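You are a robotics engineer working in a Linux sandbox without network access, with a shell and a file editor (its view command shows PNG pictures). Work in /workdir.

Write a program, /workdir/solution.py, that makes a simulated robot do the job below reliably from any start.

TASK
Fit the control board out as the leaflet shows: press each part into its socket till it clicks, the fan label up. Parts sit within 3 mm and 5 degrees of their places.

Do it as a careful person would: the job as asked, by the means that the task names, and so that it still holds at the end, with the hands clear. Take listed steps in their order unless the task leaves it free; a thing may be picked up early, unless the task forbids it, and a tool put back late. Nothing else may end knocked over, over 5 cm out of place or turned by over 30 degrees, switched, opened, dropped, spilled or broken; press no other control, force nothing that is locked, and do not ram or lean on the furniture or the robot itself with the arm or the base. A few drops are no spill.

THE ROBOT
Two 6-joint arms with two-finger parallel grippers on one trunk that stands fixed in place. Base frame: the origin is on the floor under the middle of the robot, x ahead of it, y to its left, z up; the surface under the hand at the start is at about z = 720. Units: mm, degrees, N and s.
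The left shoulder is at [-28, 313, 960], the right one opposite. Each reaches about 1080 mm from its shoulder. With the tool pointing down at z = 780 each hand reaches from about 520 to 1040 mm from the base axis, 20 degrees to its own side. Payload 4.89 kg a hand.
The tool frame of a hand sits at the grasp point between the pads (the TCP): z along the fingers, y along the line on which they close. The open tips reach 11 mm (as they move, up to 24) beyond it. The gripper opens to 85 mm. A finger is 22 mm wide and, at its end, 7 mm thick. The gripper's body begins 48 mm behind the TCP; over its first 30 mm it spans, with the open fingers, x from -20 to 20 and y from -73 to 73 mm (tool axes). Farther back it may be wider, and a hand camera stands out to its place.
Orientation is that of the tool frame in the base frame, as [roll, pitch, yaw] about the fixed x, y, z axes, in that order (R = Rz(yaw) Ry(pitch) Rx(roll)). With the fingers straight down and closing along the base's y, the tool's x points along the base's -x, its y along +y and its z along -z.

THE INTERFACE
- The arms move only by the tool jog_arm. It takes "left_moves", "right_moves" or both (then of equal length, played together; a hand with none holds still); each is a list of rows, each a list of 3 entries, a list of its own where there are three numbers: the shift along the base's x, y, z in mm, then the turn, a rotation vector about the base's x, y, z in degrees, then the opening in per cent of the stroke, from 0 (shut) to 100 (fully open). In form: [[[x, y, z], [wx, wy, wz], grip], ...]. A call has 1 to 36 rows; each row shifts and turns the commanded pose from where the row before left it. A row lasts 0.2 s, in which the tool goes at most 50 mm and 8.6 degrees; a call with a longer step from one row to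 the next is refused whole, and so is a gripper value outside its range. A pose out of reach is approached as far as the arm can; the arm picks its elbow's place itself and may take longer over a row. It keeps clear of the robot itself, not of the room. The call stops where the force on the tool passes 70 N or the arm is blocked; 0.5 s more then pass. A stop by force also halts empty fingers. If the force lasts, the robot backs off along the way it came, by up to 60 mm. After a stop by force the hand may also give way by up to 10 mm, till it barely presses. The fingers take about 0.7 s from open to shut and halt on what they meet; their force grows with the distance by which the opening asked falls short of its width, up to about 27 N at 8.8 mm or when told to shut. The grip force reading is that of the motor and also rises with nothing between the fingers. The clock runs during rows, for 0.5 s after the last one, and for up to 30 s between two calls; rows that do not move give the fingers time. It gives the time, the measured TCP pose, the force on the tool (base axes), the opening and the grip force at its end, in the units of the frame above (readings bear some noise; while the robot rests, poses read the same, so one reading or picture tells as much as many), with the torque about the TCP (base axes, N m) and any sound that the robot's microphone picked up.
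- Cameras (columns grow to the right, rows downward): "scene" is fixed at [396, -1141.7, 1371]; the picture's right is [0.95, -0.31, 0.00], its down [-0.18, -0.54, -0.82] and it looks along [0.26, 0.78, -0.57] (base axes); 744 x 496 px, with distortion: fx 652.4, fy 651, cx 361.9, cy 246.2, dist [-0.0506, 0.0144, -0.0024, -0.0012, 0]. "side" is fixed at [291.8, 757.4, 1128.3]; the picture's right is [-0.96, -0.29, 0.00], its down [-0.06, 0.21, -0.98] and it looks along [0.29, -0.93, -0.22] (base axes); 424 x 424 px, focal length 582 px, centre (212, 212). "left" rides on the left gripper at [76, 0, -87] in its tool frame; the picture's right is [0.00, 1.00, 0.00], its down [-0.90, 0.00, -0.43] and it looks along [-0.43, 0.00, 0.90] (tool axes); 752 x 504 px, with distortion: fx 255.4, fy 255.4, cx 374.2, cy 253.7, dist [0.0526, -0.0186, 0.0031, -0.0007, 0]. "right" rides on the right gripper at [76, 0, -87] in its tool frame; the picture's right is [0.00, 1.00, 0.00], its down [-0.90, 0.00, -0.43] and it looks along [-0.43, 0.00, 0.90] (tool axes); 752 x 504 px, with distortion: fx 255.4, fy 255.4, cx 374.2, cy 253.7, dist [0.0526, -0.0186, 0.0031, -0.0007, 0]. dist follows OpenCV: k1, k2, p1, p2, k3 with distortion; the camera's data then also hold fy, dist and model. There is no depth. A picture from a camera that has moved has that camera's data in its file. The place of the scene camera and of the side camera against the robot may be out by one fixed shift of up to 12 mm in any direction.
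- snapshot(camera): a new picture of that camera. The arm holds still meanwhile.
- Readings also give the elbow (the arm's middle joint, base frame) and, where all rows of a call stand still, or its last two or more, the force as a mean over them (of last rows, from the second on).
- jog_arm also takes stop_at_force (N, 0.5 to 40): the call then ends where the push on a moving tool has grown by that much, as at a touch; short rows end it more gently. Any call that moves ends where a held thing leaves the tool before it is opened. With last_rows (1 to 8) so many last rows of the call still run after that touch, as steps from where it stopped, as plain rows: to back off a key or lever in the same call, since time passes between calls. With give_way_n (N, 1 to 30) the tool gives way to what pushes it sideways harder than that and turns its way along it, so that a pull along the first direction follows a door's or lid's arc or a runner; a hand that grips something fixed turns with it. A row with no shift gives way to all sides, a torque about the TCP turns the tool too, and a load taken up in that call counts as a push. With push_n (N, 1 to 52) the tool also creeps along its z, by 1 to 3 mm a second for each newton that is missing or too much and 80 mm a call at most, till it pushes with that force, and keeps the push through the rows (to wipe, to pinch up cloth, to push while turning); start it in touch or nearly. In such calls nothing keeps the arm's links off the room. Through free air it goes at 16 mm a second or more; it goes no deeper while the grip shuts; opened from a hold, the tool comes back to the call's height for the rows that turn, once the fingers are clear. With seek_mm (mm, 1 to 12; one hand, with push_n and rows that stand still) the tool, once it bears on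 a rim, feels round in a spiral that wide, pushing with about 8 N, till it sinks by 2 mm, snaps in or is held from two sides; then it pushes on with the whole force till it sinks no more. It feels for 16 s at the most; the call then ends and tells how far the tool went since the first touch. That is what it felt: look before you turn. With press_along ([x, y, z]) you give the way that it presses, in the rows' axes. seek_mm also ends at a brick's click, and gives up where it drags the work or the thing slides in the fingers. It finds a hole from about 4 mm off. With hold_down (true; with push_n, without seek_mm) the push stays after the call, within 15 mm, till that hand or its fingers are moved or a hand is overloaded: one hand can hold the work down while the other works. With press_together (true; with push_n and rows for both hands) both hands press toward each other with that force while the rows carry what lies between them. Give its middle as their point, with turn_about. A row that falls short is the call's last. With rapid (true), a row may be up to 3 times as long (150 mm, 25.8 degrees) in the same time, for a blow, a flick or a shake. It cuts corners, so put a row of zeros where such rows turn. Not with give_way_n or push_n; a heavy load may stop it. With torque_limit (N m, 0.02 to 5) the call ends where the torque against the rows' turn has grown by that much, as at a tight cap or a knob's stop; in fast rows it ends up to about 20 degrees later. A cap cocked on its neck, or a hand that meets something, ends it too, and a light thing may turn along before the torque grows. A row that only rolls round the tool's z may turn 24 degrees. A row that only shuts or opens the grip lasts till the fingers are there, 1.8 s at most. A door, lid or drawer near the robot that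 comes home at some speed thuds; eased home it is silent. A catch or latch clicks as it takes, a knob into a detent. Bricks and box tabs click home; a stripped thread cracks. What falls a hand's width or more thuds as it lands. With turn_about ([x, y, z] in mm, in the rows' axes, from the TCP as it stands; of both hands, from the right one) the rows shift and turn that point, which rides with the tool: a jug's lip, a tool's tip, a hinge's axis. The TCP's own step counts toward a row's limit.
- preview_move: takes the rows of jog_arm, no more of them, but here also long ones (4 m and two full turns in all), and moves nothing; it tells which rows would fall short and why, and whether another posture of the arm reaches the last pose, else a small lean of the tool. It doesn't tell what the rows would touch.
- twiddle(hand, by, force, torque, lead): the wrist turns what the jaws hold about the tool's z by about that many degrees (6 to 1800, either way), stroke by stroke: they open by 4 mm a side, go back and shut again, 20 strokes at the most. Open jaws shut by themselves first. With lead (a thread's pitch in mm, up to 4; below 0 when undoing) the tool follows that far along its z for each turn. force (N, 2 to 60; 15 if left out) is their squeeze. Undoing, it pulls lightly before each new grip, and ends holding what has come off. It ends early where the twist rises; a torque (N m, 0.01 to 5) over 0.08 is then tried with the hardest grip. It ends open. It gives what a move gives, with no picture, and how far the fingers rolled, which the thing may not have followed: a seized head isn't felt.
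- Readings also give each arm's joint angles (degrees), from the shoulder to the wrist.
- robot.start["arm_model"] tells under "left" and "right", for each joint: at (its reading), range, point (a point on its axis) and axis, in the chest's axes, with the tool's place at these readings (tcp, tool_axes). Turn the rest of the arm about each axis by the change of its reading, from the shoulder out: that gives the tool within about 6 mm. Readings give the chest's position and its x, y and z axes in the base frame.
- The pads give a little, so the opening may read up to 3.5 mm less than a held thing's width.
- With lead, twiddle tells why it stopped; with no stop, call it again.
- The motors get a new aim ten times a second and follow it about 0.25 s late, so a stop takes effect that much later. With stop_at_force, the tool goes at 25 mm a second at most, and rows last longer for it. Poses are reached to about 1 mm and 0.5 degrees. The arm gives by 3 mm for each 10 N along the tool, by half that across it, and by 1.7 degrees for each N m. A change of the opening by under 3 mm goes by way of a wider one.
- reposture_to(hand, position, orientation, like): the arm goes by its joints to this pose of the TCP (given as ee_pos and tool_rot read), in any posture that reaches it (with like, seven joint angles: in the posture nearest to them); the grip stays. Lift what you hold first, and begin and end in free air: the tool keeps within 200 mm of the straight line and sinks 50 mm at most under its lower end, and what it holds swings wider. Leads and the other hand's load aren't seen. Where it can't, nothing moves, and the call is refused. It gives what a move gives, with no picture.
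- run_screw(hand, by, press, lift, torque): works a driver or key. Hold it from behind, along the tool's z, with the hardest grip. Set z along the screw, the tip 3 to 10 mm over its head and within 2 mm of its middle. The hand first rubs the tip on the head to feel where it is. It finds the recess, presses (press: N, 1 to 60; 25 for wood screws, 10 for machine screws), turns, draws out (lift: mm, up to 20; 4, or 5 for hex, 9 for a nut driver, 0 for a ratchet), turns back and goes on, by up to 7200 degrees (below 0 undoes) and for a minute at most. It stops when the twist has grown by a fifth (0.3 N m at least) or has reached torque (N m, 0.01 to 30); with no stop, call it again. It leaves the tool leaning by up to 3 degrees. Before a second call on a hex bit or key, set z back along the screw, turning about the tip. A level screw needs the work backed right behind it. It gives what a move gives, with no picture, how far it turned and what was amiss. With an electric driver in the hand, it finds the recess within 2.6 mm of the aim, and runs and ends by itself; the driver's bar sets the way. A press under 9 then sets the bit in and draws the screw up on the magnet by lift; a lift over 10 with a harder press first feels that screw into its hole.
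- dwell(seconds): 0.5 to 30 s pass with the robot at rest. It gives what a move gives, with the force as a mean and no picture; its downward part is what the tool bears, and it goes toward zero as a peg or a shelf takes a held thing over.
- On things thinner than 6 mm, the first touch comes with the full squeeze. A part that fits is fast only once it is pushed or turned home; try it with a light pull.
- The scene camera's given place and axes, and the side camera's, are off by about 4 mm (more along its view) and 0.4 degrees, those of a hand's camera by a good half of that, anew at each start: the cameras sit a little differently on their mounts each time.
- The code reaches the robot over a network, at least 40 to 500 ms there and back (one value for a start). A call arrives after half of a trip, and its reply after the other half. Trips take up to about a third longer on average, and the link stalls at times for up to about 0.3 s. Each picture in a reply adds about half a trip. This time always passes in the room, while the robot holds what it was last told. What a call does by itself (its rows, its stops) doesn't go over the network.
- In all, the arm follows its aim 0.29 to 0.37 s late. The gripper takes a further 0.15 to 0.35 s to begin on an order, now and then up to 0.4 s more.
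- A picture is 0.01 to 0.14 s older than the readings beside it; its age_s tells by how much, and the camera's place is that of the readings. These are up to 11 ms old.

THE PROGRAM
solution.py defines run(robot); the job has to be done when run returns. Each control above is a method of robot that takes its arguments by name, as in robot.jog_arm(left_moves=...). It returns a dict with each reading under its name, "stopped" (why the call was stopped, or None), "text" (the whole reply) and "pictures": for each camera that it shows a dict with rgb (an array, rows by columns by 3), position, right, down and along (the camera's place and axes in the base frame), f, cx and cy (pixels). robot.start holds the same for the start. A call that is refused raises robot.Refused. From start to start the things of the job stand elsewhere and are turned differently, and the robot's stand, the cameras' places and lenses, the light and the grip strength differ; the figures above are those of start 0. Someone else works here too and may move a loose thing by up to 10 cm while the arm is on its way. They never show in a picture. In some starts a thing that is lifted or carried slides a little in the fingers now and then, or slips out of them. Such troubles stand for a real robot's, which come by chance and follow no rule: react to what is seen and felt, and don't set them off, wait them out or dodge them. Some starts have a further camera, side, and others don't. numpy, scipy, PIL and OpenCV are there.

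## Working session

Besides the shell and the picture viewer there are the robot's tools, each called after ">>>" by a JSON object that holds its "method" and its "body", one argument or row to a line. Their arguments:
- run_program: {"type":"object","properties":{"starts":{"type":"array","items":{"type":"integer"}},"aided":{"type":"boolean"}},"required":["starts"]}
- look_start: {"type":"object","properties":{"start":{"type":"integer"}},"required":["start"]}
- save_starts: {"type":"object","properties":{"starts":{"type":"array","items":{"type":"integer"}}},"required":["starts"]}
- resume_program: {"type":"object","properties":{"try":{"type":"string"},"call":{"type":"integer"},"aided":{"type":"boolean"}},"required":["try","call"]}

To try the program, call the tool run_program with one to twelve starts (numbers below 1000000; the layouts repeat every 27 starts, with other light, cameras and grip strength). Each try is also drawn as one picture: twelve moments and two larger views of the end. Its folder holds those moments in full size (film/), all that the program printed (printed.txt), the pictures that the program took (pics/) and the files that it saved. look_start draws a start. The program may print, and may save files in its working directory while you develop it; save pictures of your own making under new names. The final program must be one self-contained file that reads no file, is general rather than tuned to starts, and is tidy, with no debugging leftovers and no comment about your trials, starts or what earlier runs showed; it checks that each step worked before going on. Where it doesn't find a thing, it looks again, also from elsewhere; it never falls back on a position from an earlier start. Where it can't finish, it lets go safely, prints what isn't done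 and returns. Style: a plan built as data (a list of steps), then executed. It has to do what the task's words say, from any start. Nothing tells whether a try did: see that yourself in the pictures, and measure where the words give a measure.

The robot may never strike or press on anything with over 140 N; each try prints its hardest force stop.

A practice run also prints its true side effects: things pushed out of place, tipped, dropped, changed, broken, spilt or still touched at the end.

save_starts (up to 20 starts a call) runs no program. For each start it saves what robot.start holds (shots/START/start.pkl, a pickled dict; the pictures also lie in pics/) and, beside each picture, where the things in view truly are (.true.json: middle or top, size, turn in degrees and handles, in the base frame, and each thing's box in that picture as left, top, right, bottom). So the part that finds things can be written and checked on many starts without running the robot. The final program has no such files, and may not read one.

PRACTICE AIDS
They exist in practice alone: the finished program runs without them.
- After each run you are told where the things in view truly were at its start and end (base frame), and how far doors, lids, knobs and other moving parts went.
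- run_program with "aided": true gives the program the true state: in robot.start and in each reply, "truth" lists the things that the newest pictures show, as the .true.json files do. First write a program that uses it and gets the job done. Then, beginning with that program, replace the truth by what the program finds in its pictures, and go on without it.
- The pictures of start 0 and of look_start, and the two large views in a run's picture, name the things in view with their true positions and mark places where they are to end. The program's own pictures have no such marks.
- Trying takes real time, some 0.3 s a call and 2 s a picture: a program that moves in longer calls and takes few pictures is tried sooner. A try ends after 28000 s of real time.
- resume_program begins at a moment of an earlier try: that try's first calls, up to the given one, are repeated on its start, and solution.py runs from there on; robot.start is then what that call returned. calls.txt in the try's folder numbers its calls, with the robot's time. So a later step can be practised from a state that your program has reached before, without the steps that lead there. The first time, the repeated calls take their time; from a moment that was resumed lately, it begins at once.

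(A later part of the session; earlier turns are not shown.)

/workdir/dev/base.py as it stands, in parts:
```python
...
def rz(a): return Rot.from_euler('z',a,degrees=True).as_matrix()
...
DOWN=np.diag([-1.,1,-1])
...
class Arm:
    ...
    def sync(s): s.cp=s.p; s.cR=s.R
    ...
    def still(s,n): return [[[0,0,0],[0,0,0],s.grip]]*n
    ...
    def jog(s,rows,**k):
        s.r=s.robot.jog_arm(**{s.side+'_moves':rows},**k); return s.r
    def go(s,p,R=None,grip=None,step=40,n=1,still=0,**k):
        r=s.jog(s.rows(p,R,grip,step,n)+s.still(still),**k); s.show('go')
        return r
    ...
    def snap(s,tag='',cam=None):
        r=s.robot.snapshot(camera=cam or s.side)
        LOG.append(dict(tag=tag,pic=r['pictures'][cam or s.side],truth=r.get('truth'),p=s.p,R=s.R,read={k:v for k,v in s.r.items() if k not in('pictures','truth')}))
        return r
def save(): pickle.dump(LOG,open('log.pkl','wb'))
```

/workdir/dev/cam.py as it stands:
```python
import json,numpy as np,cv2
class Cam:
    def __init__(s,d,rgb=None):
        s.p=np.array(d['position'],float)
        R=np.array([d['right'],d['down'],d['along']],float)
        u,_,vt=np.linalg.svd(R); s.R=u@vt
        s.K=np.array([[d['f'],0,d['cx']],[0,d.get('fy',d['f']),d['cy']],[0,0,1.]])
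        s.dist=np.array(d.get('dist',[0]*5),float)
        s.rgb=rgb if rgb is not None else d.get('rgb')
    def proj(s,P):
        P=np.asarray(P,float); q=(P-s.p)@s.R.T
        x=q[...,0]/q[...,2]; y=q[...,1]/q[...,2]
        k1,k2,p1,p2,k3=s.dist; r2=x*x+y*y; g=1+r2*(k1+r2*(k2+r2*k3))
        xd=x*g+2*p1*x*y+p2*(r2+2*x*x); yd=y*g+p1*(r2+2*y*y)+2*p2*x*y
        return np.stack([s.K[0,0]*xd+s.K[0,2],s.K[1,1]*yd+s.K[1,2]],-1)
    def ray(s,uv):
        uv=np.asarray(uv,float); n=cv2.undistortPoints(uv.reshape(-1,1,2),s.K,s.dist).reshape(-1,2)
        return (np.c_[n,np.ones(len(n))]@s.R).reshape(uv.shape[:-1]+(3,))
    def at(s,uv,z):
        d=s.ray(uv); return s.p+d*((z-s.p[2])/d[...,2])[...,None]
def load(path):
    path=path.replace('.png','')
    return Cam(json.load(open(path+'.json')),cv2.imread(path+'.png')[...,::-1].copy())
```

```bash
cd /workdir; grep "out of" runs/005_start0/printed.txt | cut -c100-500; cat > dev/crops.py <<'E'
import pickle,sys,numpy as np,cv2
from cam import *
L=pickle.load(open(sys.argv[1],'rb'))
rows={}
for e in L:
    name,i,yaw,back=e['tag'].split('|')
    c=Cam(e['pic'])
    ts=[t for t in e['truth'] if t['name']==name]
    t=min(ts,key=lambda t:np.linalg.norm(np.array(t['centre'][:2])-e['p'][:2]))
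    uv=c.proj(t['centre']); h=60 if name in('cooling fan','controller module','display module') else 40
    im=cv2.warpAffine(c.rgb,np.array([[160/h,0,160-uv[0]*160/h],[0,160/h,160-uv[1]*160/h]]),(320,320),flags=cv2.INTER_CUBIC)[::-1,::-1,::-1].copy()
    cv2.putText(im,f"{t['yaw']} {yaw} {back}",(3,15),0,0.5,(255,255,255),1)
    rows.setdefault(name,[]).append(im)
R=[np.hstack(v+[np.zeros((320,320,3),np.uint8)]*(5-len(v))) for v in rows.values()]
cv2.imwrite('../pics/c0.png',np.vstack(R[:5])); cv2.imwrite('../pics/c1.png',np.vstack(R[5:]))
E
cd dev; ls ../runs/005_start0; python3 crops.py ../runs/005_start0/log.pkl
```

```text
2 0.0 ['right hand out of reach, approached as far as the arm can: row 11 (row 11: the arm would meet the other arm; short by 6.0 mm and 2.0 degrees)']
0.0 ['right hand out of reach, approached as far as the arm can: row 3 (row 3: the arm would meet the other arm; short by 30.0 mm and 0.0 degrees)']
 85.2 0.0 ['right hand out of reach, approached as far as the arm can: row 2 (row 2: joint 3 at its end (1 is at the shoulder); short by 39.0 mm and 0.0 degrees)']
calls.txt
film
film.png
log.pkl
pics
printed.txt
solution.py
```

View /workdir/pics/c0.png

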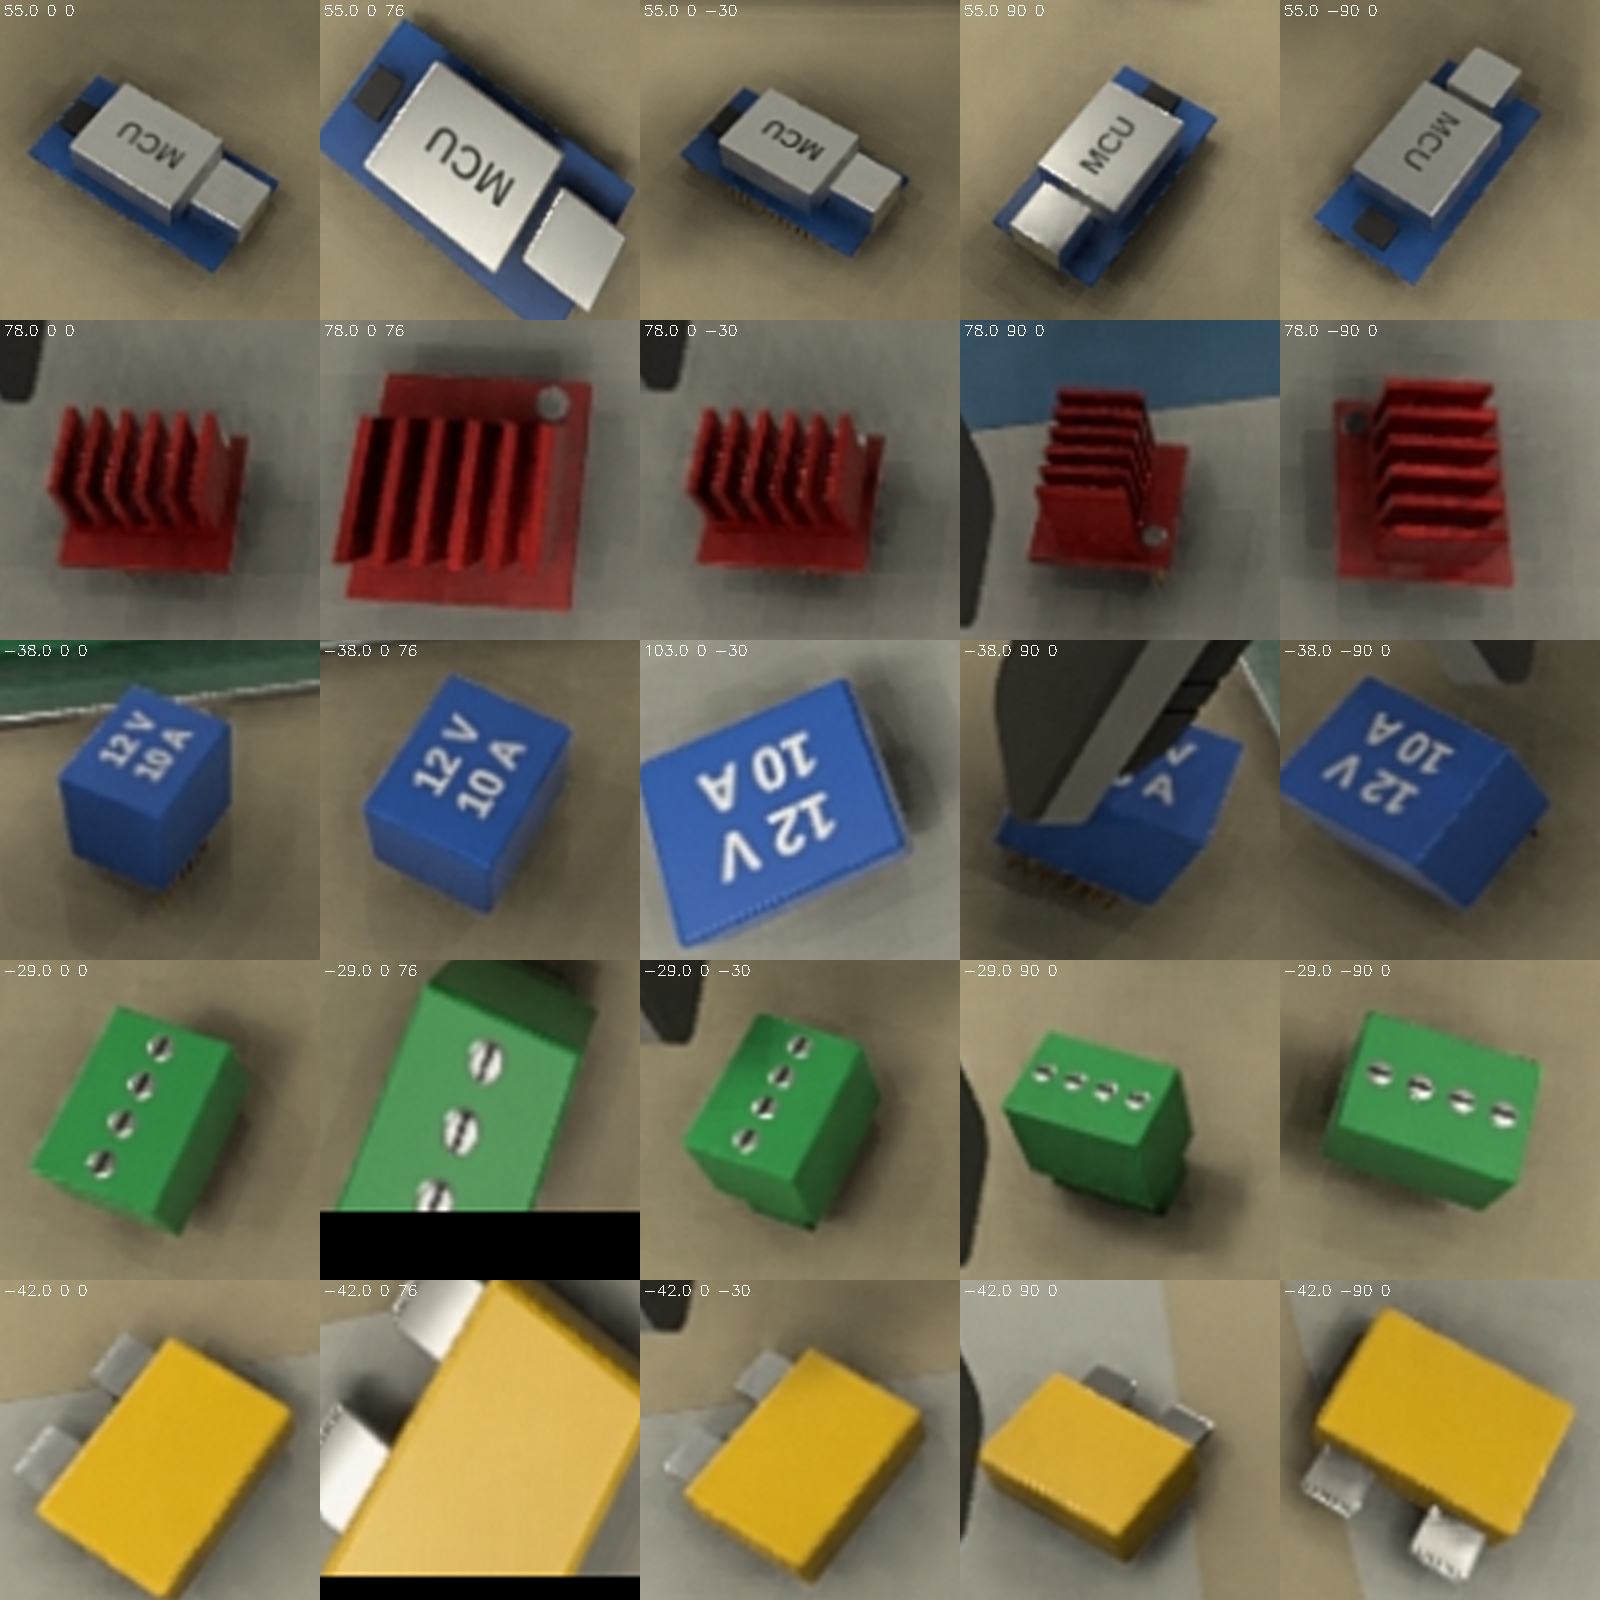

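View /workdir/pics/c1.png

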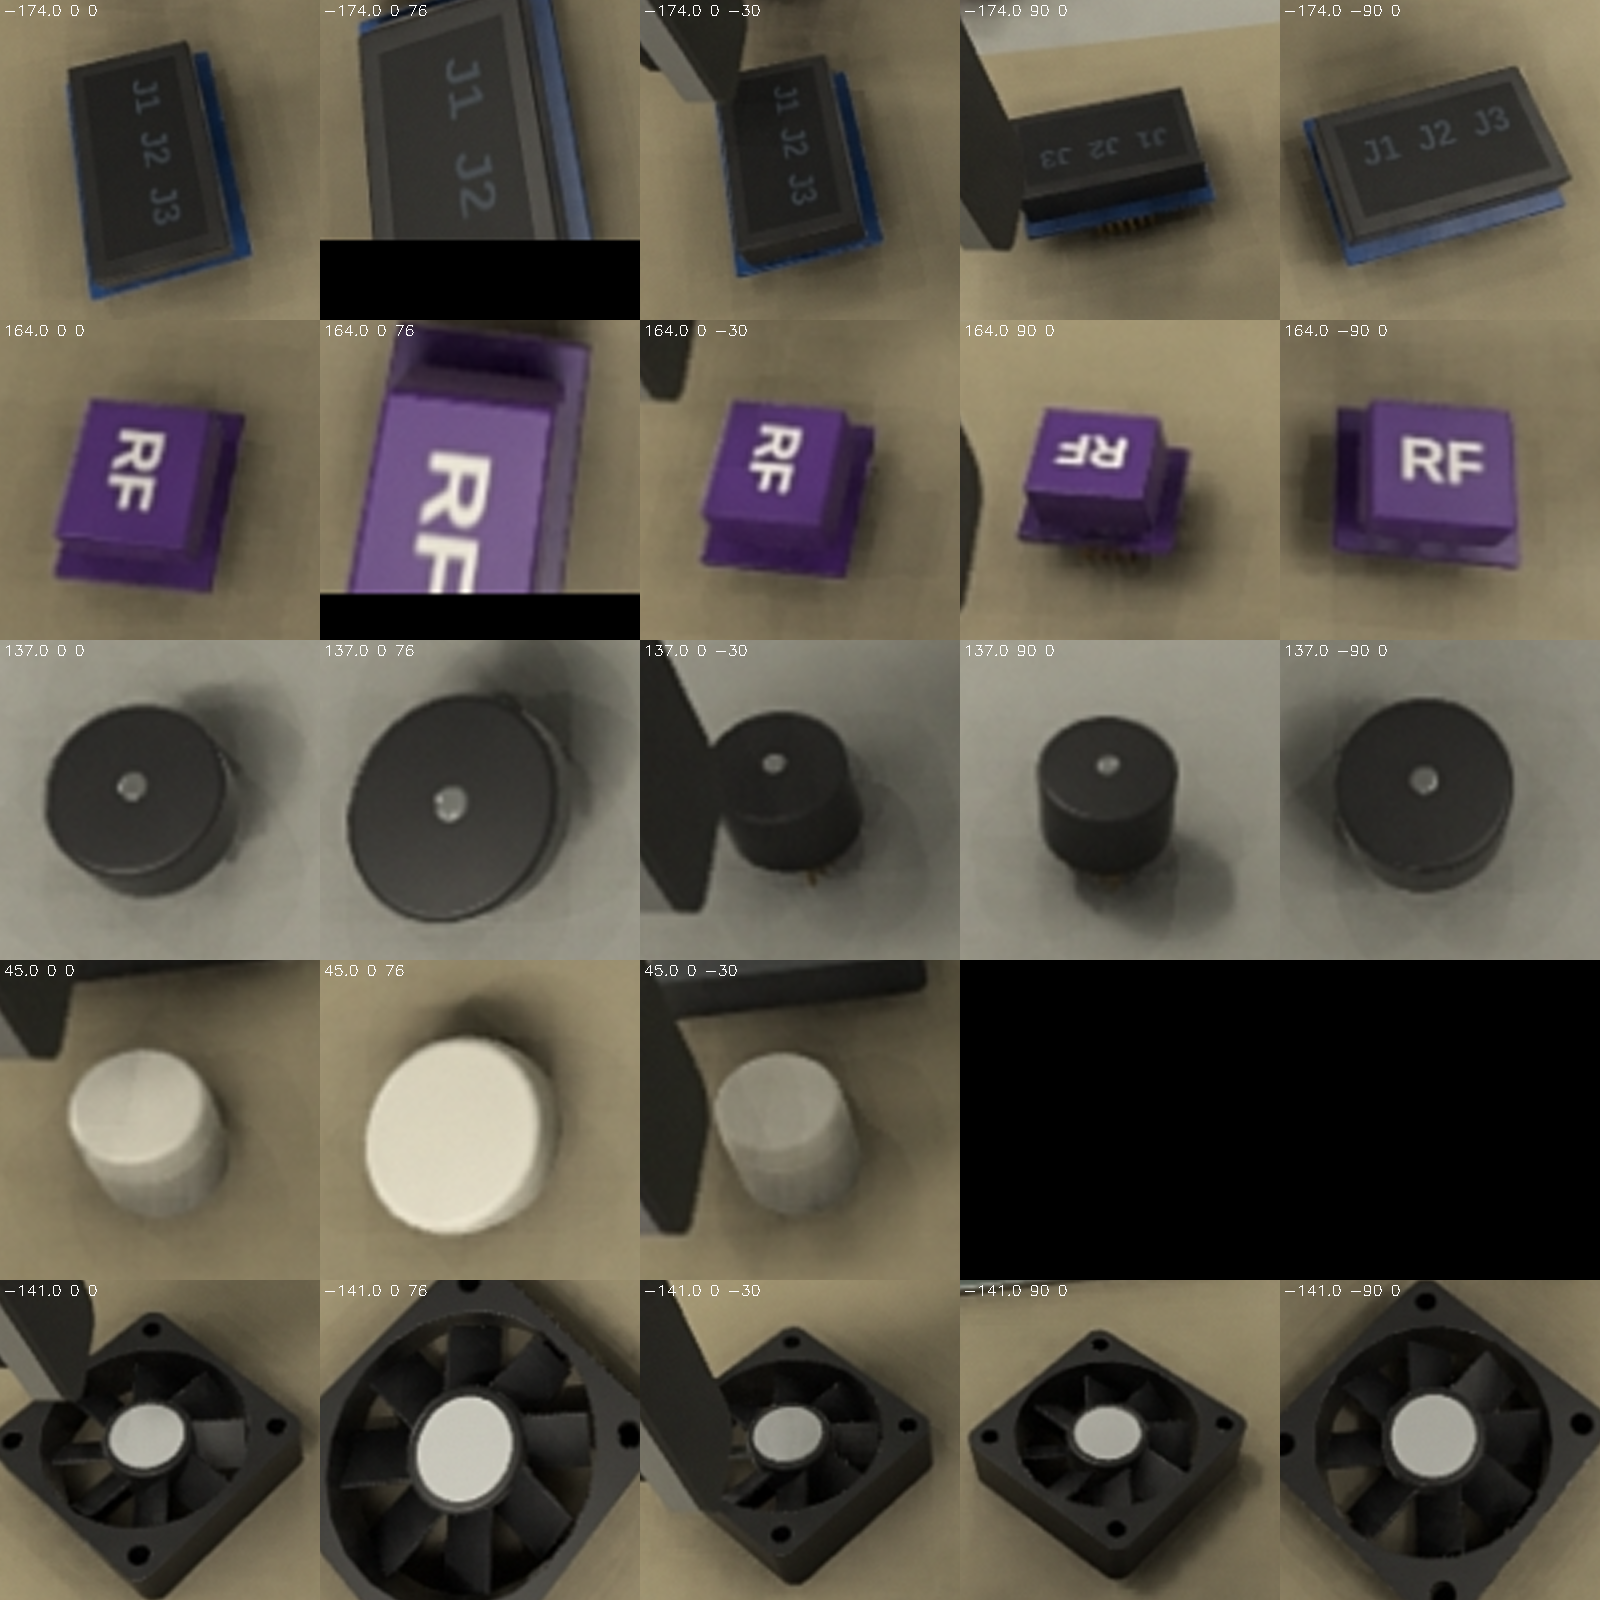

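```bash
cd /workdir; cat > dev/truth.py <<'E'
import json,glob
def truth(s):
    th={}
    for f in sorted(glob.glob(f'/workdir/shots/{s%27}/pics/*.true.json')):
        for t in json.load(open(f))['things']:
            th[(t['name'],tuple(t['centre']))]=t
    return list(th.values())
E
cd dev; python3 -c "
from truth import *
import numpy as np
for s in range(27):
    T=truth(s)
    P=np.array([t['centre'][:2] for t in T])
    r=np.hypot(*(P-[60,-420]).T)
    D=np.linalg.norm(P[:,None]-P[None],axis=2)+np.eye(16)*999
    i,j=np.unravel_index(D.argmin(),D.shape)
    print(s,[(T[k]['name'][:5],T[k]['centre'][:2],int(r[k])) for k in np.argsort(-r)[:3] if r[k]>860],int(r.min()),'mind',int(D.min()),T[i]['name'],T[j]['name'],[ (t['name'],t['tilt']) for t in T if t['tilt'] not in (0,90)])
"
cd ..; cat dev/base.py > solution.py; cat >> solution.py <<'E'
def run(robot):
    T=robot.start.get('truth')
    a=Arm(robot,'right'); l=Arm(robot,'left')
    l.go([450,250,1050])
    a.go([760,-370,900],DOWN)
    for yaw,p in [(0,(800,-370,860)),(0,(800,-370,800)),(0,(860,-300,790)),(0,(860,-440,790)),(0,(790,-440,790)),(0,(790,-300,790)),
                  (90,(800,-340,830)),(90,(830,-290,790)),(90,(770,-290,790)),(90,(770,-400,790)),(90,(830,-400,790)),
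                  (150,(780,-350,820)),(60,(800,-350,820)),(-60,(800,-390,820)),(-90,(800,-400,830)),(-90,(830,-450,790)),(-90,(770,-450,790)),(-90,(770,-340,790)),(-90,(830,-340,790)),(-150,(780,-380,820)),(-80,(800,-380,900)),(0,(900,-180,780))]:
        a.go(p,rz(yaw)@DOWN,still=3); a.snap(f'board')
    save()
E
```

```text
0 [('motor', [881.0, -109.0], 877)] 498 mind 61 terminal plug terminal plug []
1 [('motor', [961.0, -89.0], 959), ('cooli', [900.0, -646.0], 869)] 455 mind 60 motor driver display module []
2 [] 479 mind 50 fuse push-on knob []
3 [] 442 mind 55 terminal plug terminal plug [('fuse', 98)]
4 [] 461 mind 50 motor driver motor driver []
5 [] 373 mind 65 terminal plug terminal plug []
6 [] 258 mind 44 motor driver fuse []
7 [] 407 mind 40 terminal plug push-on knob []
8 [('relay', [965.0, -38.0], 982), ('termi', [959.0, -617.0], 920)] 554 mind 47 motor driver relay []
9 [] 399 mind 46 motor driver terminal plug []
10 [] 488 mind 45 relay radio module []
11 [('fuse', [868.0, -85.0], 874)] 491 mind 45 terminal plug terminal plug []
12 [('fuse', [911.0, -135.0], 897)] 396 mind 57 relay radio module [('fuse', 93)]
13 [] 519 mind 53 terminal plug push-on knob []
14 [('fuse', [991.0, -279.0], 941), ('relay', [991.0, -347.0], 933), ('displ', [983.0, -558.0], 933)] 572 mind 49 motor driver relay []
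15 [] 464 mind 47 terminal plug radio module []
16 [('contr', [887.0, -98.0], 887)] 407 mind 49 terminal plug radio module []
17 [] 441 mind 43 motor driver relay []
18 [] 393 mind 41 relay terminal plug []
19 [] 452 mind 45 motor driver fuse []
20 [('fuse', [943.0, -76.0], 947), ('displ', [936.0, -232.0], 895), ('relay', [947.0, -407.0], 887)] 539 mind 43 motor driver motor driver []
21 [('motor', [933.0, -139.0], 917), ('motor', [865.0, -87.0], 871)] 467 mind 60 terminal plug buzzer []
22 [('fuse', [873.0, -127.0], 864)] 482 mind 56 terminal plug buzzer []
23 [] 422 mind 53 motor driver fuse []
24 [('fuse', [864.0, -95.0], 867)] 438 mind 45 terminal plug terminal plug []
25 [('fuse', [898.0, -132.0], 886)] 457 mind 59 terminal plug push-on knob []
26 [] 424 mind 49 motor driver radio module []
```

>>> {"method": "run_program", "body": {
  "starts": [0],
  "aided": true
}}

```text
start 0: the program ran to its end; ended at 67 s after 46 calls; force stops 0; side effects: none; picture: runs/006_start0/film.png
truly, at the start (base frame, mm): controller module middle [632.0, -455.0, 729.0], turned 55.0 degrees; motor driver middle [636.0, -92.0, 731.0], turned 78.0 degrees; motor driver middle [881.0, -109.0, 731.0], turned 84.0 degrees; motor driver middle [887.0, -367.0, 731.0], turned -78.0 degrees; relay middle [565.0, -273.0, 732.0], turned 118.0 degrees; relay middle [662.0, -313.0, 732.0], turned -38.0 degrees; terminal plug middle [731.0, -618.0, 731.0], turned 147.0 degrees; terminal plug middle [641.0, -381.0, 731.0], turned -29.0 degrees; terminal plug middle [687.0, -575.0, 731.0], turned -123.0 degrees; fuse middle [558.0, -429.0, 724.0], turned -42.0 degrees; fuse middle [546.0, -184.0, 724.0], turned 78.0 degrees; display module middle [669.0,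 -179.0, 729.0], turned -174.0 degrees; radio module middle [734.0, -178.0, 729.0], turned 164.0 degrees; buzzer middle [844.0, -739.0, 730.0], turned 137.0 degrees; push-on knob middle [807.0, -206.0, 728.0], turned 45.0 degrees; cooling fan middle [808.0, -590.0, 727.0], turned -141.0 degrees
truly, at the end (base frame, mm): controller module middle [632.0, -455.0, 729.0], turned 55.0 degrees; motor driver middle [636.0, -92.0, 731.0], turned 78.0 degrees; motor driver middle [881.0, -109.0, 731.0], turned 84.0 degrees; motor driver middle [887.0, -367.0, 731.0], turned -78.0 degrees; relay middle [565.0, -273.0, 732.0], turned 118.0 degrees; relay middle [662.0, -313.0, 732.0], turned -38.0 degrees; terminal plug middle [731.0, -618.0, 731.0], turned 147.0 degrees; terminal plug middle [641.0, -381.0, 731.0], turned -29.0 degrees; terminal plug middle [687.0, -575.0, 731.0], turned -123.0 degrees; fuse middle [558.0, -429.0, 724.0], turned -42.0 degrees; fuse middle [546.0, -184.0, 724.0], turned 78.0 degrees; display module middle [669.0, -179.0, 729.0], turned -174.0 degrees; radio module middle [734.0, -178.0, 729.0], turned 164.0 degrees; buzzer middle [844.0, -739.0, 730.0], turned 137.0 degrees; push-on knob middle [807.0, -206.0, 728.0], turned 45.0 degrees; cooling fan middle [808.0, -590.0, 727.0], turned -141.0 degrees
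go [ 450.  250. 1050.] err [ 0.4  2.4 -1.7] [-0.2  0.  -0. ] None 2.6 F [0.3, 0.3, 0.6] w 85.3 0.1 []
go [ 760. -370.  900.] err [0.8 2.5 0.7] [-0.1  0.2  0. ] None 5.4 F [1.0, -0.1, 0.1] w 85.2 0.0 []
go [ 800. -370.  860.] err [-0.7  2.5 -0.4] [-0.  -0.   0.1] None 7.3 F [0.5, 0.0, -0.1] w 85.2 0.1 []
go [ 800. -370.  800.] err [-1.4  2.   1.4] [-0.  -0.   0.1] None 9.4 F [-0.3, -0.5, -0.4] w 85.2 0.2 []
go [ 860. -300.  790.] err [-3.4  1.9 -0.1] [-0. -0.  0.] None 11.7 F [0.2, 0.3, -0.3] w 85.2 0.0 []
go [ 860. -440.  790.] err [-0.8  2.  -1.6] [-0. -0.  0.] None 14.3 F [0.6, 0.5, 0.3] w 85.2 0.0 []
go [ 790. -440.  790.] err [ 0.1  3.9 -0.4] [-0. -0.  0.] None 16.4 F [-0.1, 0.8, -0.5] w 85.2 0.0 []
go [ 790. -300.  790.] err [0.5 0.2 1. ] [-0. -0.  0.] None 18.9 F [0.6, -0.7, 0.2] w 85.2 0.0 []
go [ 800. -340.  830.] err [-0.3 -0.1  0. ] [ 0.2  0.1 -0.2] None 23.2 F [-0.3, 1.0, 0.1] w 85.2 0.1 []
go [ 830. -290.  790.] err [-3.  -1.5  0.7] [-0.  -0.  -0.2] None 25.3 F [0.9, 0.0, -0.3] w 85.2 0.0 []
go [ 770. -290.  790.] err [-1.3  2.8  0.8] [-0.  -0.1 -0.2] None 27.5 F [-0.2, 0.3, 0.5] w 85.2 0.1 []
go [ 770. -400.  790.] err [-1.7  2.8  0.6] [-0.  -0.  -0.2] None 29.8 F [-0.1, 0.1, 0.6] w 85.2 0.0 []
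go [ 830. -400.  790.] err [-0.5  4.2 -1. ] [-0.  -0.1 -0.2] None 32.0 F [-0.2, -1.2, 0.9] w 85.2 0.1 []
go [ 780. -350.  820.] err [0.8 1.1 0.8] [ 0.22 -0.01 -0.2 ] None 35.3 F [0.6, -0.2, -1.2] w 85.2 0.0 []
go [ 800. -350.  820.] err [1.  0.6 0.7] [ 0.04 -0.14  0.1 ] None 39.5 F [0.2, 0.5, 0.2] w 85.2 0.1 []
go [ 800. -390.  820.] err [ 0.7 -0.3  0.8] [-0.14  0.04 -0.  ] None 44.3 F [0.7, -0.8, 0.5] w 85.2 0.0 []
go [ 800. -400.  830.] err [ 0.3 -0.1  1.1] [ 0.   0.1 -0.1] None 46.8 F [0.2, -0.9, 1.1] w 85.2 0.1 []
go [ 830. -450.  790.] err [-0.2 -0.2  4.5] [ 0.   0.1 -0.1] None 49.0 F [0.0, 0.1, 1.1] w 85.2 0.0 []
go [ 770. -450.  790.] err [ 0.9 -1.3  1.1] [ 0.   0.1 -0.1] None 51.1 F [-0.7, 0.9, -0.2] w 85.2 0.0 []
go [ 770. -340.  790.] err [-4.  -0.1  1.8] [ 0.   0.1 -0.1] None 53.4 F [-0.2, -0.3, -0.6] w 85.2 0.1 []
go [ 830. -340.  790.] err [-0.3  0.7  3.5] [ 0.   0.1 -0.1] None 55.5 F [0.5, -0.6, 0.8] w 85.2 0.0 []
go [ 780. -380.  820.] err [ 1.9 -1.2  0.5] [0.22 0.01 0.1 ] None 59.0 F [-0.8, 0.3, -0.5] w 85.2 0.0 []
go [ 800. -380.  900.] err [ 1.4 -1.3  2.4] [ 0.1   0.02 -0.2 ] None 62.5 F [0.1, -0.6, 0.3] w 85.2 0.1 []
go [ 900. -180.  780.] err [ 0.5 -1.1  4. ] [ 0.3  0.1 -0.1] None 66.5 F [-0.7, 0.7, 0.5] w 85.2 0.1 []
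```

```bash
cd /workdir/dev; cat > rect.py <<'E'
import pickle,sys,numpy as np,cv2
from cam import *
def rect(c,cx,cy,z,w,h,s,yaw=-90):
    u,v=np.meshgrid((np.arange(int(w*s))+.5)/s-w/2,h/2-(np.arange(int(h*s))+.5)/s)
    a=np.radians(yaw)
    P=np.stack([cx+u*np.cos(a)-v*np.sin(a),cy+u*np.sin(a)+v*np.cos(a),np.full_like(u,z)],-1)
    uv=c.proj(P).astype(np.float32)
    return cv2.remap(c.rgb,uv[...,0],uv[...,1],cv2.INTER_CUBIC)
if __name__=='__main__':
    L=pickle.load(open('../runs/006_start0/log.pkl','rb'))
    C=[Cam(e['pic']) for e in L]
    # height by consistency
    for z in np.arange(724,736,1.):
        ims=[rect(C[i],802,-370,z,220,130,2).astype(float)[...,0] for i in (0,1,6,14)]
        ims=[cv2.GaussianBlur(i,(0,0),2)-cv2.GaussianBlur(i,(0,0),8) for i in ims]
        print(z,[round(np.corrcoef(ims[0].ravel(),i.ravel())[0,1],2) for i in ims[1:]])
    cv2.imwrite('../pics/r0.png',rect(C[1],802,-370,730,280,190,5.5)[...,::-1])
    cv2.imwrite('../pics/r1.png',cv2.resize(C[4].rgb[::-1,::-1,::-1][150:504,0:752],None,fx=2.2,fy=2.2,interpolation=cv2.INTER_CUBIC))
E
python3 rect.py
```

```text
724.0 [np.float64(0.52), np.float64(0.28), np.float64(0.27)]
725.0 [np.float64(0.56), np.float64(0.36), np.float64(0.31)]
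726.0 [np.float64(0.61), np.float64(0.43), np.float64(0.33)]
727.0 [np.float64(0.66), np.float64(0.47), np.float64(0.29)]
728.0 [np.float64(0.7), np.float64(0.47), np.float64(0.18)]
729.0 [np.float64(0.72), np.float64(0.45), np.float64(0.1)]
730.0 [np.float64(0.73), np.float64(0.42), np.float64(0.04)]
731.0 [np.float64(0.74), np.float64(0.38), np.float64(0.01)]
732.0 [np.float64(0.73), np.float64(0.34), np.float64(0.0)]
733.0 [np.float64(0.71), np.float64(0.3), np.float64(-0.01)]
734.0 [np.float64(0.7), np.float64(0.25), np.float64(-0.01)]
735.0 [np.float64(0.67), np.float64(0.2), np.float64(-0.01)]
```

View /workdir/pics/r0.png

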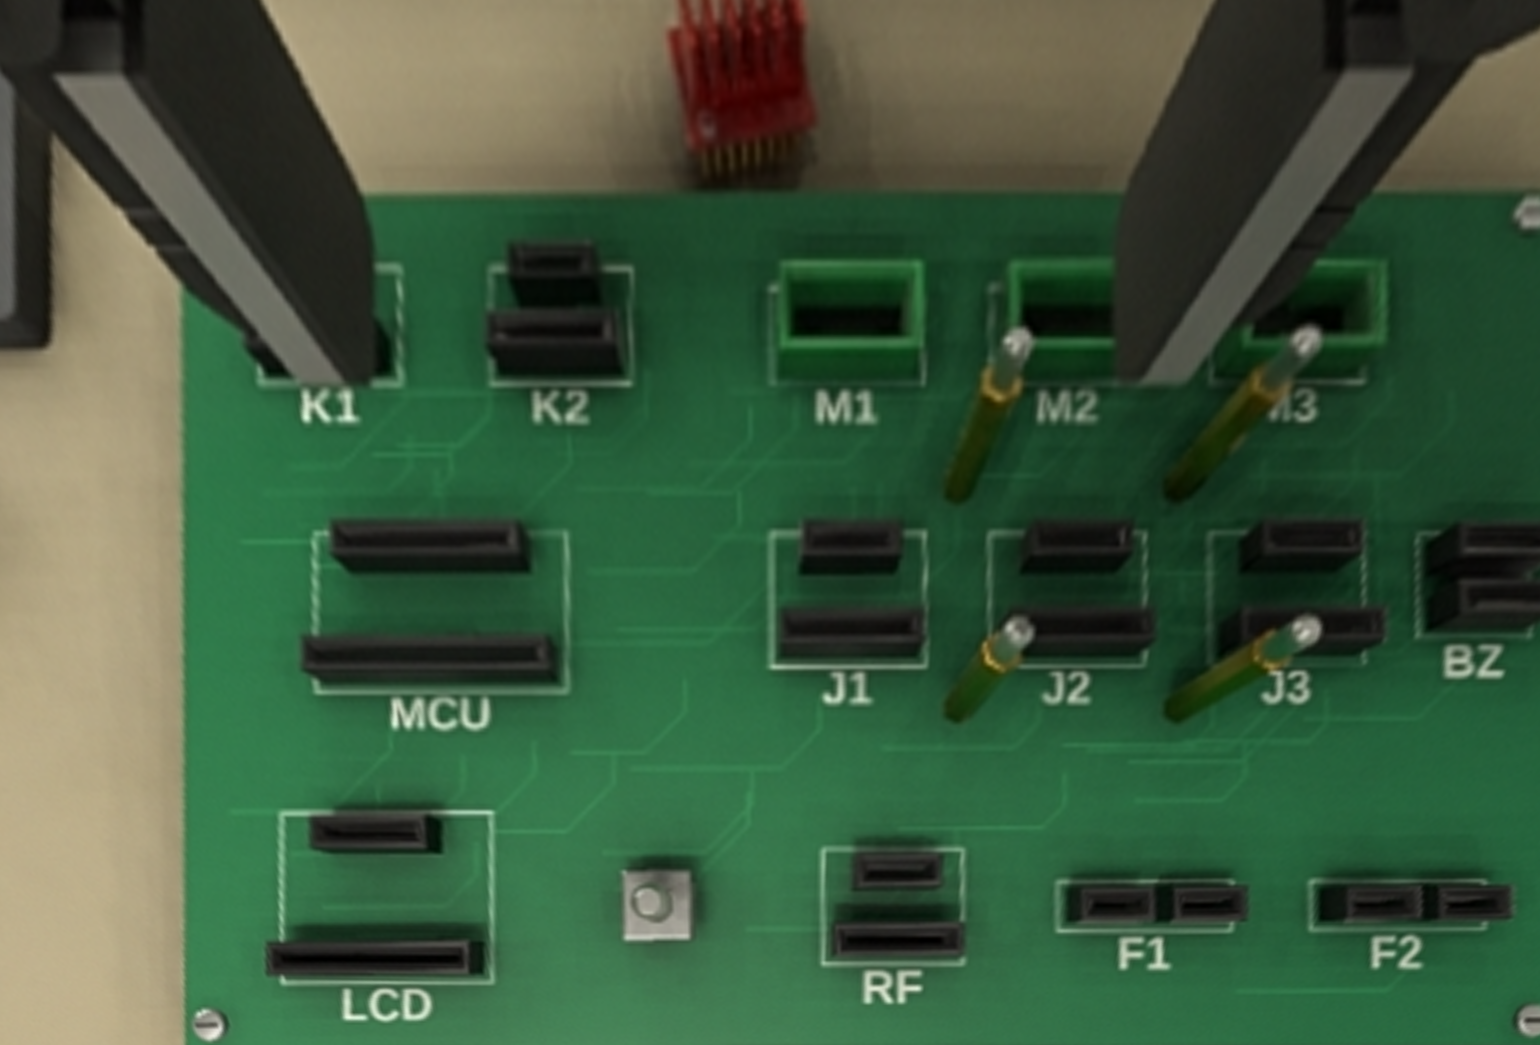

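```bash
cd /workdir/dev; cat > ba.py <<'E'
import pickle,sys,numpy as np,cv2,copy
from cam import *
from rect import rect
from scipy.optimize import least_squares
from scipy.spatial.transform import Rotation as Rot
np.set_printoptions(suppress=True,linewidth=200,precision=2)
px=dict(K1=(258,402,384,267),K2=(490,632,384,267),M1=(770,924,383,287),M2=(990,1146,383,287),M3=(1210,1365,383,287),MCU=(314,568,692,532),J1=(770,925,666,532),J2=(990,1146,666,532),J3=(1209,1364,666,532),BZ=(1418,1540,636,535),LCD=(282,493,983,812),RF=(823,963,963,849),F1=(1058,1233,930,882),F2=(1311,1486,930,882))
names=list(px)
R0=np.array([[(a-900)/5.5,(b-900)/5.5,(633-c)/5.5,(633-d)/5.5] for a,b,c,d in px.values()])
L=pickle.load(open('../runs/006_start0/log.pkl','rb'))
C0=[Cam(e['pic']) for e in L][:-1]
def fix(c,m):
    c=copy.copy(c); c.p=c.p+m[:3]@c.R; c.R=Rot.from_rotvec(m[3:6],degrees=True).as_matrix()@c.R; return c
def world(b,P):
    a=np.radians(b[3]); R=np.array([[np.cos(a),-np.sin(a),0],[np.sin(a),np.cos(a),0],[0,0,1]]); return P@R.T+b[:3]
idx=[]
for k in range(len(R0)):
    for e in range(4):
        ln=R0[k,3]-R0[k,2] if e<2 else R0[k,1]-R0[k,0]
        for t in np.linspace(0.1,0.9,int(ln/2)): idx.append((k,e,t))
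idx=np.array(idx); K=idx[:,0].astype(int); E=idx[:,1].astype(int); T=idx[:,2]
def pts(R):
    r=R[K]; x=np.where(E<2,r[np.arange(len(K)),np.minimum(E,1)],r[:,0]+T*(r[:,1]-r[:,0])); y=np.where(E<2,r[:,2]+T*(r[:,3]-r[:,2]),r[np.arange(len(K)),np.maximum(E,2)])
    return np.c_[x,y,0*x]
D=np.where((E<2)[:,None],[0,1.,0],[1.,0,0])
def measure(c,b,R,rad):
    P=pts(R); uv=c.proj(world(b,P)); t=c.proj(world(b,P+D*.2))-uv; t/=np.linalg.norm(t,axis=1)[:,None]; n=t[:,::-1]*[1,-1]
    s=np.arange(-rad-2,rad+2.01,.25)
    g=c.rgb[...,0].astype(np.float32); prof=0
    for o in (-1,0,1):
        q=(uv[:,None]+s[None,:,None]*n[:,None]+o*t[:,None]).astype(np.float32)
        prof=prof+cv2.remap(g,q[...,0],q[...,1],cv2.INTER_CUBIC)/3
    ridge=np.minimum(prof[:,8:-8]-prof[:,:-16],prof[:,8:-8]-prof[:,16:])
    j=ridge.argmax(1); i=np.arange(len(j)); ok=(ridge[i,j]>18)&(j>0)&(j<ridge.shape[1]-1)&(uv[:,0]>5)&(uv[:,0]<747)&(uv[:,1]>5)&(uv[:,1]<400)&((world(b,P)-c.p)@c.R[2]>50)
    return ok,uv+s[8:-8][j][:,None]*n,n
b=np.array([802+(522.5-633)/5.5,-370-(900-770)/5.5,730,-90.]); m=np.zeros(6); R=R0.copy()
for it,(rad,use,free) in enumerate([(4,[0,1,2,3,4,5],0),(3,[0,1,2,3,4,5,12,13],0),(6,None,0),(4,None,0),(3,None,1),(2,None,1),(2,None,1)]):
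    use=use or range(len(C0))
    M={i:measure(fix(C0[i],m),b,R,rad) for i in use}
    def res(x):
        RR=R+ (x[10:].reshape(-1,4) if free else 0); W=world(x[6:10],pts(RR))
        out=[((fix(C0[i],x[:6]).proj(W[ok])-uv[ok])*n[ok]).sum(1) for i,(ok,uv,n) in M.items()]
        return np.concatenate(out+[x[:3]/3,x[3:6]/.5]+([x[10:]*.3] if free else []))
    x=least_squares(res,np.r_[m,b,np.zeros(R.size if free else 0)],loss='cauchy',f_scale=0.4).x
    r=res(x); m=x[:6]; b=x[6:10]
    if free: R=R+x[10:].reshape(-1,4)
    print(it,m,b,len(r),np.median(abs(r)))
for nme,r in zip(names,R): print(nme,(r[0]+r[1])/2,(r[2]+r[3])/2,r[1]-r[0],r[3]-r[2]) if 0 else print(nme,np.array([(r[0]+r[1])/2,(r[2]+r[3])/2,r[1]-r[0],r[3]-r[2]]))
for i,(ok,uv,n) in M.items():
    f=lambda x:((fix(C0[i],m).proj(world(b+[x[0],x[1],x[2],x[3]],pts(R)[ok]))-uv[ok])*n[ok]).sum(1)
    x=least_squares(f,np.zeros(4),loss='cauchy',f_scale=.4).x
    print(i,ok.sum(),np.median(abs(f(np.zeros(4)))).round(2),x,np.median(abs(f(x))).round(2))
pickle.dump((m,b,R,names),open('ba0.pkl','wb'))
E
python3 ba.py
```

```text
0 [-0.09  0.02 -0.09  0.06  0.07 -0.19] [ 782.03 -393.9   729.99  -90.18] 2572 0.3190622694468841
1 [-1.78  0.1   0.77  0.04  0.08 -0.2 ] [ 782.41 -395.58  729.25  -90.19] 3190 0.2562879302920082
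2 [ -1.86  15.36 -30.63  -0.04   0.06  -0.18] [ 782.42 -395.6   764.05  -90.16] 8858 0.3628373091574011
3 [ -1.84  13.21 -26.1   -0.05   0.06  -0.17] [ 782.42 -395.6   759.02  -90.16] 8283 0.2592752058849592
4 [ -1.8    5.97 -11.    -0.05   0.07  -0.17] [ 782.44 -395.62  742.12  -90.  ] 7898 0.19339001469369443
5 [ -1.81   7.27 -13.69  -0.05   0.06  -0.17] [ 782.44 -395.61  745.11  -89.99] 7491 0.23733774251277065
6 [ -1.8    7.29 -13.75  -0.05   0.07  -0.16] [ 782.44 -395.61  745.17  -89.98] 7494 0.24447119877668344
K1 [-103.51   56.21   25.52   20.88]
K2 [-61.47  56.2   25.61  20.94]
M1 [-9.42 54.21 27.73 17.91]
M2 [30.63 54.23 27.81 17.85]
M3 [70.6  54.23 27.79 17.82]
MCU [-83.44   4.14  45.81  28.91]
J1 [-9.46  6.13 27.99 24.25]
J2 [30.46  6.11 28.21 24.29]
J3 [70.54  6.15 28.21 24.29]
BZ [104.55   8.18  20.27  18.97]
LCD [-93.57 -47.89  38.18  30.85]
RF [ -1.42 -49.82  25.55  20.81]
F1 [ 44.44 -49.87  31.66   8.94]
F2 [ 90.65 -49.87  31.84   8.91]
0 397 0.25 [-0.18 -0.06 -0.04  0.04] 0.19
1 378 0.16 [0.01 0.03 0.07 0.  ] 0.15
2 388 0.25 [-0.02 -0.09  0.09  0.02] 0.1
3 468 0.24 [ 0.1  -0.01  0.06  0.03] 0.12
4 374 0.25 [-0.14  0.08  0.09  0.01] 0.14
5 330 0.24 [ 0.11 -0.08 -0.2   0.01] 0.12
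6 353 0.25 [-0.07  0.25 -0.1   0.05] 0.16
7 275 0.01 [-0.01 -0.02 -0.18 -0.01] 0.11
8 216 0.01 [ 0.01 -0.02 -0.02  0.02] 0.07
9 344 0.24 [-0.09  0.02  0.01 -0.03] 0.1
10 360 0.24 [ 0.08 -0.01  0.05 -0.02] 0.14
11 387 0.25 [ 0.16 -0.07 -0.17 -0.03] 0.13
12 364 0.25 [-0.19 -0.04 -0.12 -0.02] 0.12
13 443 0.25 [-0.02  0.2   0.2  -0.01] 0.11
14 437 0.24 [ 0.06 -0.05 -0.07  0.01] 0.16
15 275 0.24 [ 0.11 -0.   -0.17  0.  ] 0.14
16 289 0.24 [-0.04 -0.09  0.08 -0.01] 0.14
17 236 0.26 [-0.1   0.25  0.09 -0.02] 0.12
18 277 0.22 [-0.13 -0.08 -0.02 -0.05] 0.11
19 411 0.25 [-0.07  0.1  -0.2  -0.01] 0.11
20 430 0.25 [-0.1  -0.14 -0.02 -0.06] 0.14
```

```bash
cd /workdir; cat dev/base.py > solution.py; cat >> solution.py <<'E'
def run(robot):
    a=Arm(robot,'right'); l=Arm(robot,'left')
    l.go([450,250,1050])
    a.go([780,-370,850],DOWN,still=3)
    def rec(tag):
        print(tag,np.round(a.cp,2),a.p,np.round(a.p-a.cp,1),a.r['right_joint angles'],a.r['right_tool_rot'],a.r['time_s'])
    for d,n in [((0,0,-.5),24),((0,0,.5),10),((.25,0,0),16),((-.25,0,0),16),((0,.25,0),16),((0,-.25,0),16),((0,0,-2),10)]:
        for k in range(n):
            a.jog(a.rows(a.cp+d)); rec('s')
        print()
    for k in range(4):
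        a.jog(a.rows(a.cp+[0,0,20],n=2)); rec('up')
        a.jog(a.rows(a.cp+[0,0,-20],n=10)); rec('slow')
        a.jog(a.rows(a.cp+[0,0,20],n=2)); rec('up')
        a.jog(a.rows(a.cp+[0,0,-20],n=2),stop_at_force=10); rec('saf')
    a.jog(a.still(5),push_n=10); rec('push')
    a.sync()
    a.jog(a.still(1)); rec('after')
E
```

```text
(no output)
```

>>> {"method": "run_program", "body": {
  "starts": [0]
}}

```text
start 0: the program ran to its end; ended at 146 s after 128 calls; force stops 0; side effects: none; picture: runs/007_start0/film.png
truly, at the start (base frame, mm): controller module middle [632.0, -455.0, 729.0], turned 55.0 degrees; motor driver middle [636.0, -92.0, 731.0], turned 78.0 degrees; motor driver middle [881.0, -109.0, 731.0], turned 84.0 degrees; motor driver middle [887.0, -367.0, 731.0], turned -78.0 degrees; relay middle [565.0, -273.0, 732.0], turned 118.0 degrees; relay middle [662.0, -313.0, 732.0], turned -38.0 degrees; terminal plug middle [731.0, -618.0, 731.0], turned 147.0 degrees; terminal plug middle [641.0, -381.0, 731.0], turned -29.0 degrees; terminal plug middle [687.0, -575.0, 731.0], turned -123.0 degrees; fuse middle [558.0, -429.0, 724.0], turned -42.0 degrees; fuse middle [546.0, -184.0, 724.0], turned 78.0 degrees; display module middle [669.0, -179.0, 729.0], turned -174.0 degrees; radio module middle [734.0, -178.0, 729.0], turned 164.0 degrees; buzzer middle [844.0, -739.0, 730.0], turned 137.0 degrees; push-on knob middle [807.0, -206.0, 728.0], turned 45.0 degrees; cooling fan middle [808.0, -590.0, 727.0], turned -141.0 degrees
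truly, at the end (base frame, mm): controller module middle [632.0, -455.0, 729.0], turned 55.0 degrees; motor driver middle [636.0, -92.0, 731.0], turned 78.0 degrees; motor driver middle [881.0, -109.0, 731.0], turned 84.0 degrees; motor driver middle [887.0, -367.0, 731.0], turned -78.0 degrees; relay middle [565.0, -273.0, 732.0], turned 118.0 degrees; relay middle [662.0, -313.0, 732.0], turned -38.0 degrees; terminal plug middle [731.0, -618.0, 731.0], turned 147.0 degrees; terminal plug middle [641.0, -381.0, 731.0], turned -29.0 degrees; terminal plug middle [687.0, -575.0, 731.0], turned -123.0 degrees; fuse middle [558.0, -429.0, 724.0], turned -42.0 degrees; fuse middle [546.0, -184.0, 724.0], turned 78.0 degrees; display module middle [669.0, -179.0, 729.0], turned -174.0 degrees; radio module middle [734.0, -178.0, 729.0], turned 164.0 degrees; buzzer middle [844.0, -739.0, 730.0], turned 137.0 degrees; push-on knob middle [807.0, -206.0, 728.0], turned 45.0 degrees; cooling fan middle [808.0, -590.0, 727.0], turned -141.0 degrees
5  0.3] [-6.7, 41.3, 0.0, 81.9, 123.1, 90.0, -6.8] [-180.0, 0.0, -179.9] 115.7

up [ 780. -370.  843.] [ 780.5 -370.   842.7] [ 0.5  0.  -0.3] [-6.7, 39.9, 0.0, 80.9, 120.8, 90.0, -6.8] [-180.0, 0.0, -180.0] 116.8
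slow [ 780. -370.  823.] [ 780.1 -368.7  823. ] [0.1 1.3 0. ] [-6.6, 41.4, 0.0, 81.7, 123.1, 90.0, -6.7] [-180.0, 0.0, -179.9] 119.7
up [ 780. -370.  843.] [ 778.8 -369.2  842.7] [-1.2  0.8 -0.3] [-6.7, 39.8, 0.0, 81.2, 121.0, 90.0, -6.7] [-180.0, 0.0, -180.0] 121.0
saf [ 780. -370.  823.] [ 779.8 -369.7  823.9] [-0.2  0.3  0.9] [-6.7, 41.3, 0.0, 81.7, 123.0, 90.0, -6.8] [-180.0, 0.0, -179.9] 122.6
up [ 780. -370.  843.] [ 779.8 -369.5  843.7] [-0.2  0.5  0.7] [-6.7, 39.8, 0.0, 80.9, 120.8, 90.0, -6.7] [-180.0, 0.0, -179.9] 123.8
slow [ 780. -370.  823.] [ 779.9 -369.2  823.7] [-0.1  0.8  0.7] [-6.7, 41.3, 0.0, 81.8, 123.0, 90.0, -6.7] [-180.0, 0.0, -179.9] 126.6
up [ 780. -370.  843.] [ 779.4 -370.2  843. ] [-0.6 -0.2  0. ] [-6.8, 39.8, 0.0, 81.1, 120.9, 90.0, -6.8] [-180.0, 0.0, -179.9] 127.8
saf [ 780. -370.  823.] [ 780.5 -370.   823. ] [0.5 0.  0. ] [-6.7, 41.4, 0.0, 81.6, 123.0, 90.0, -6.8] [-180.0, 0.0, -179.9] 129.4
up [ 780. -370.  843.] [ 779.9 -369.2  843.6] [-0.1  0.8  0.6] [-6.7, 39.8, 0.0, 80.9, 120.8, 90.0, -6.7] [-180.0, 0.0, -179.9] 130.7
slow [ 780. -370.  823.] [ 781.  -369.4  824.4] [1.  0.6 1.4] [-6.7, 41.4, 0.0, 81.5, 122.8, 90.0, -6.7] [-180.0, 0.0, -179.9] 133.5
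up [ 780. -370.  843.] [ 780.5 -370.5  842.7] [ 0.5 -0.5 -0.3] [-6.8, 40.0, 0.0, 80.9, 120.8, 90.0, -6.8] [-180.0, 0.0, -179.9] 134.7
saf [ 780. -370.  823.] [ 779.  -368.7  823.6] [-1.   1.3  0.6] [-6.6, 41.2, 0.0, 81.9, 123.1, 90.0, -6.7] [-180.0, 0.0, -179.9] 136.3
up [ 780. -370.  843.] [ 779.2 -369.   842.9] [-0.8  1.  -0.1] [-6.6, 39.8, 0.0, 81.1, 120.9, 90.0, -6.7] [-180.0, 0.0, -179.9] 137.5
slow [ 780. -370.  823.] [ 781.2 -369.5  823.8] [1.2 0.5 0.8] [-6.7, 41.4, 0.0, 81.4, 122.9, 90.0, -6.7] [-180.0, 0.0, -179.9] 140.3
up [ 780. -370.  843.] [ 779.7 -370.   843.3] [-0.3  0.   0.3] [-6.7, 39.8, 0.0, 81.0, 120.9, 90.0, -6.8] [-180.0, 0.0, -179.9] 141.6
saf [ 780. -370.  823.] [ 779.4 -369.9  824.7] [-0.6  0.1  1.7] [-6.7, 41.2, 0.0, 81.7, 122.9, 90.0, -6.8] [-180.0, 0.0, -180.0] 143.2
push [ 780. -370.  823.] [ 779.9 -369.7  803.4] [ -0.1   0.3 -19.6] [-6.7, 42.8, 0.0, 82.4, 125.2, 90.0, -6.8] [-180.0, 0.0, -179.9] 145.0
after [ 779.9 -369.7  803.4] [ 779.9 -369.7  803.7] [0.  0.  0.3] [-6.7, 42.8, 0.0, 82.5, 125.2, 90.0, -6.8] [-180.0, 0.0, -179.9] 146.0
```

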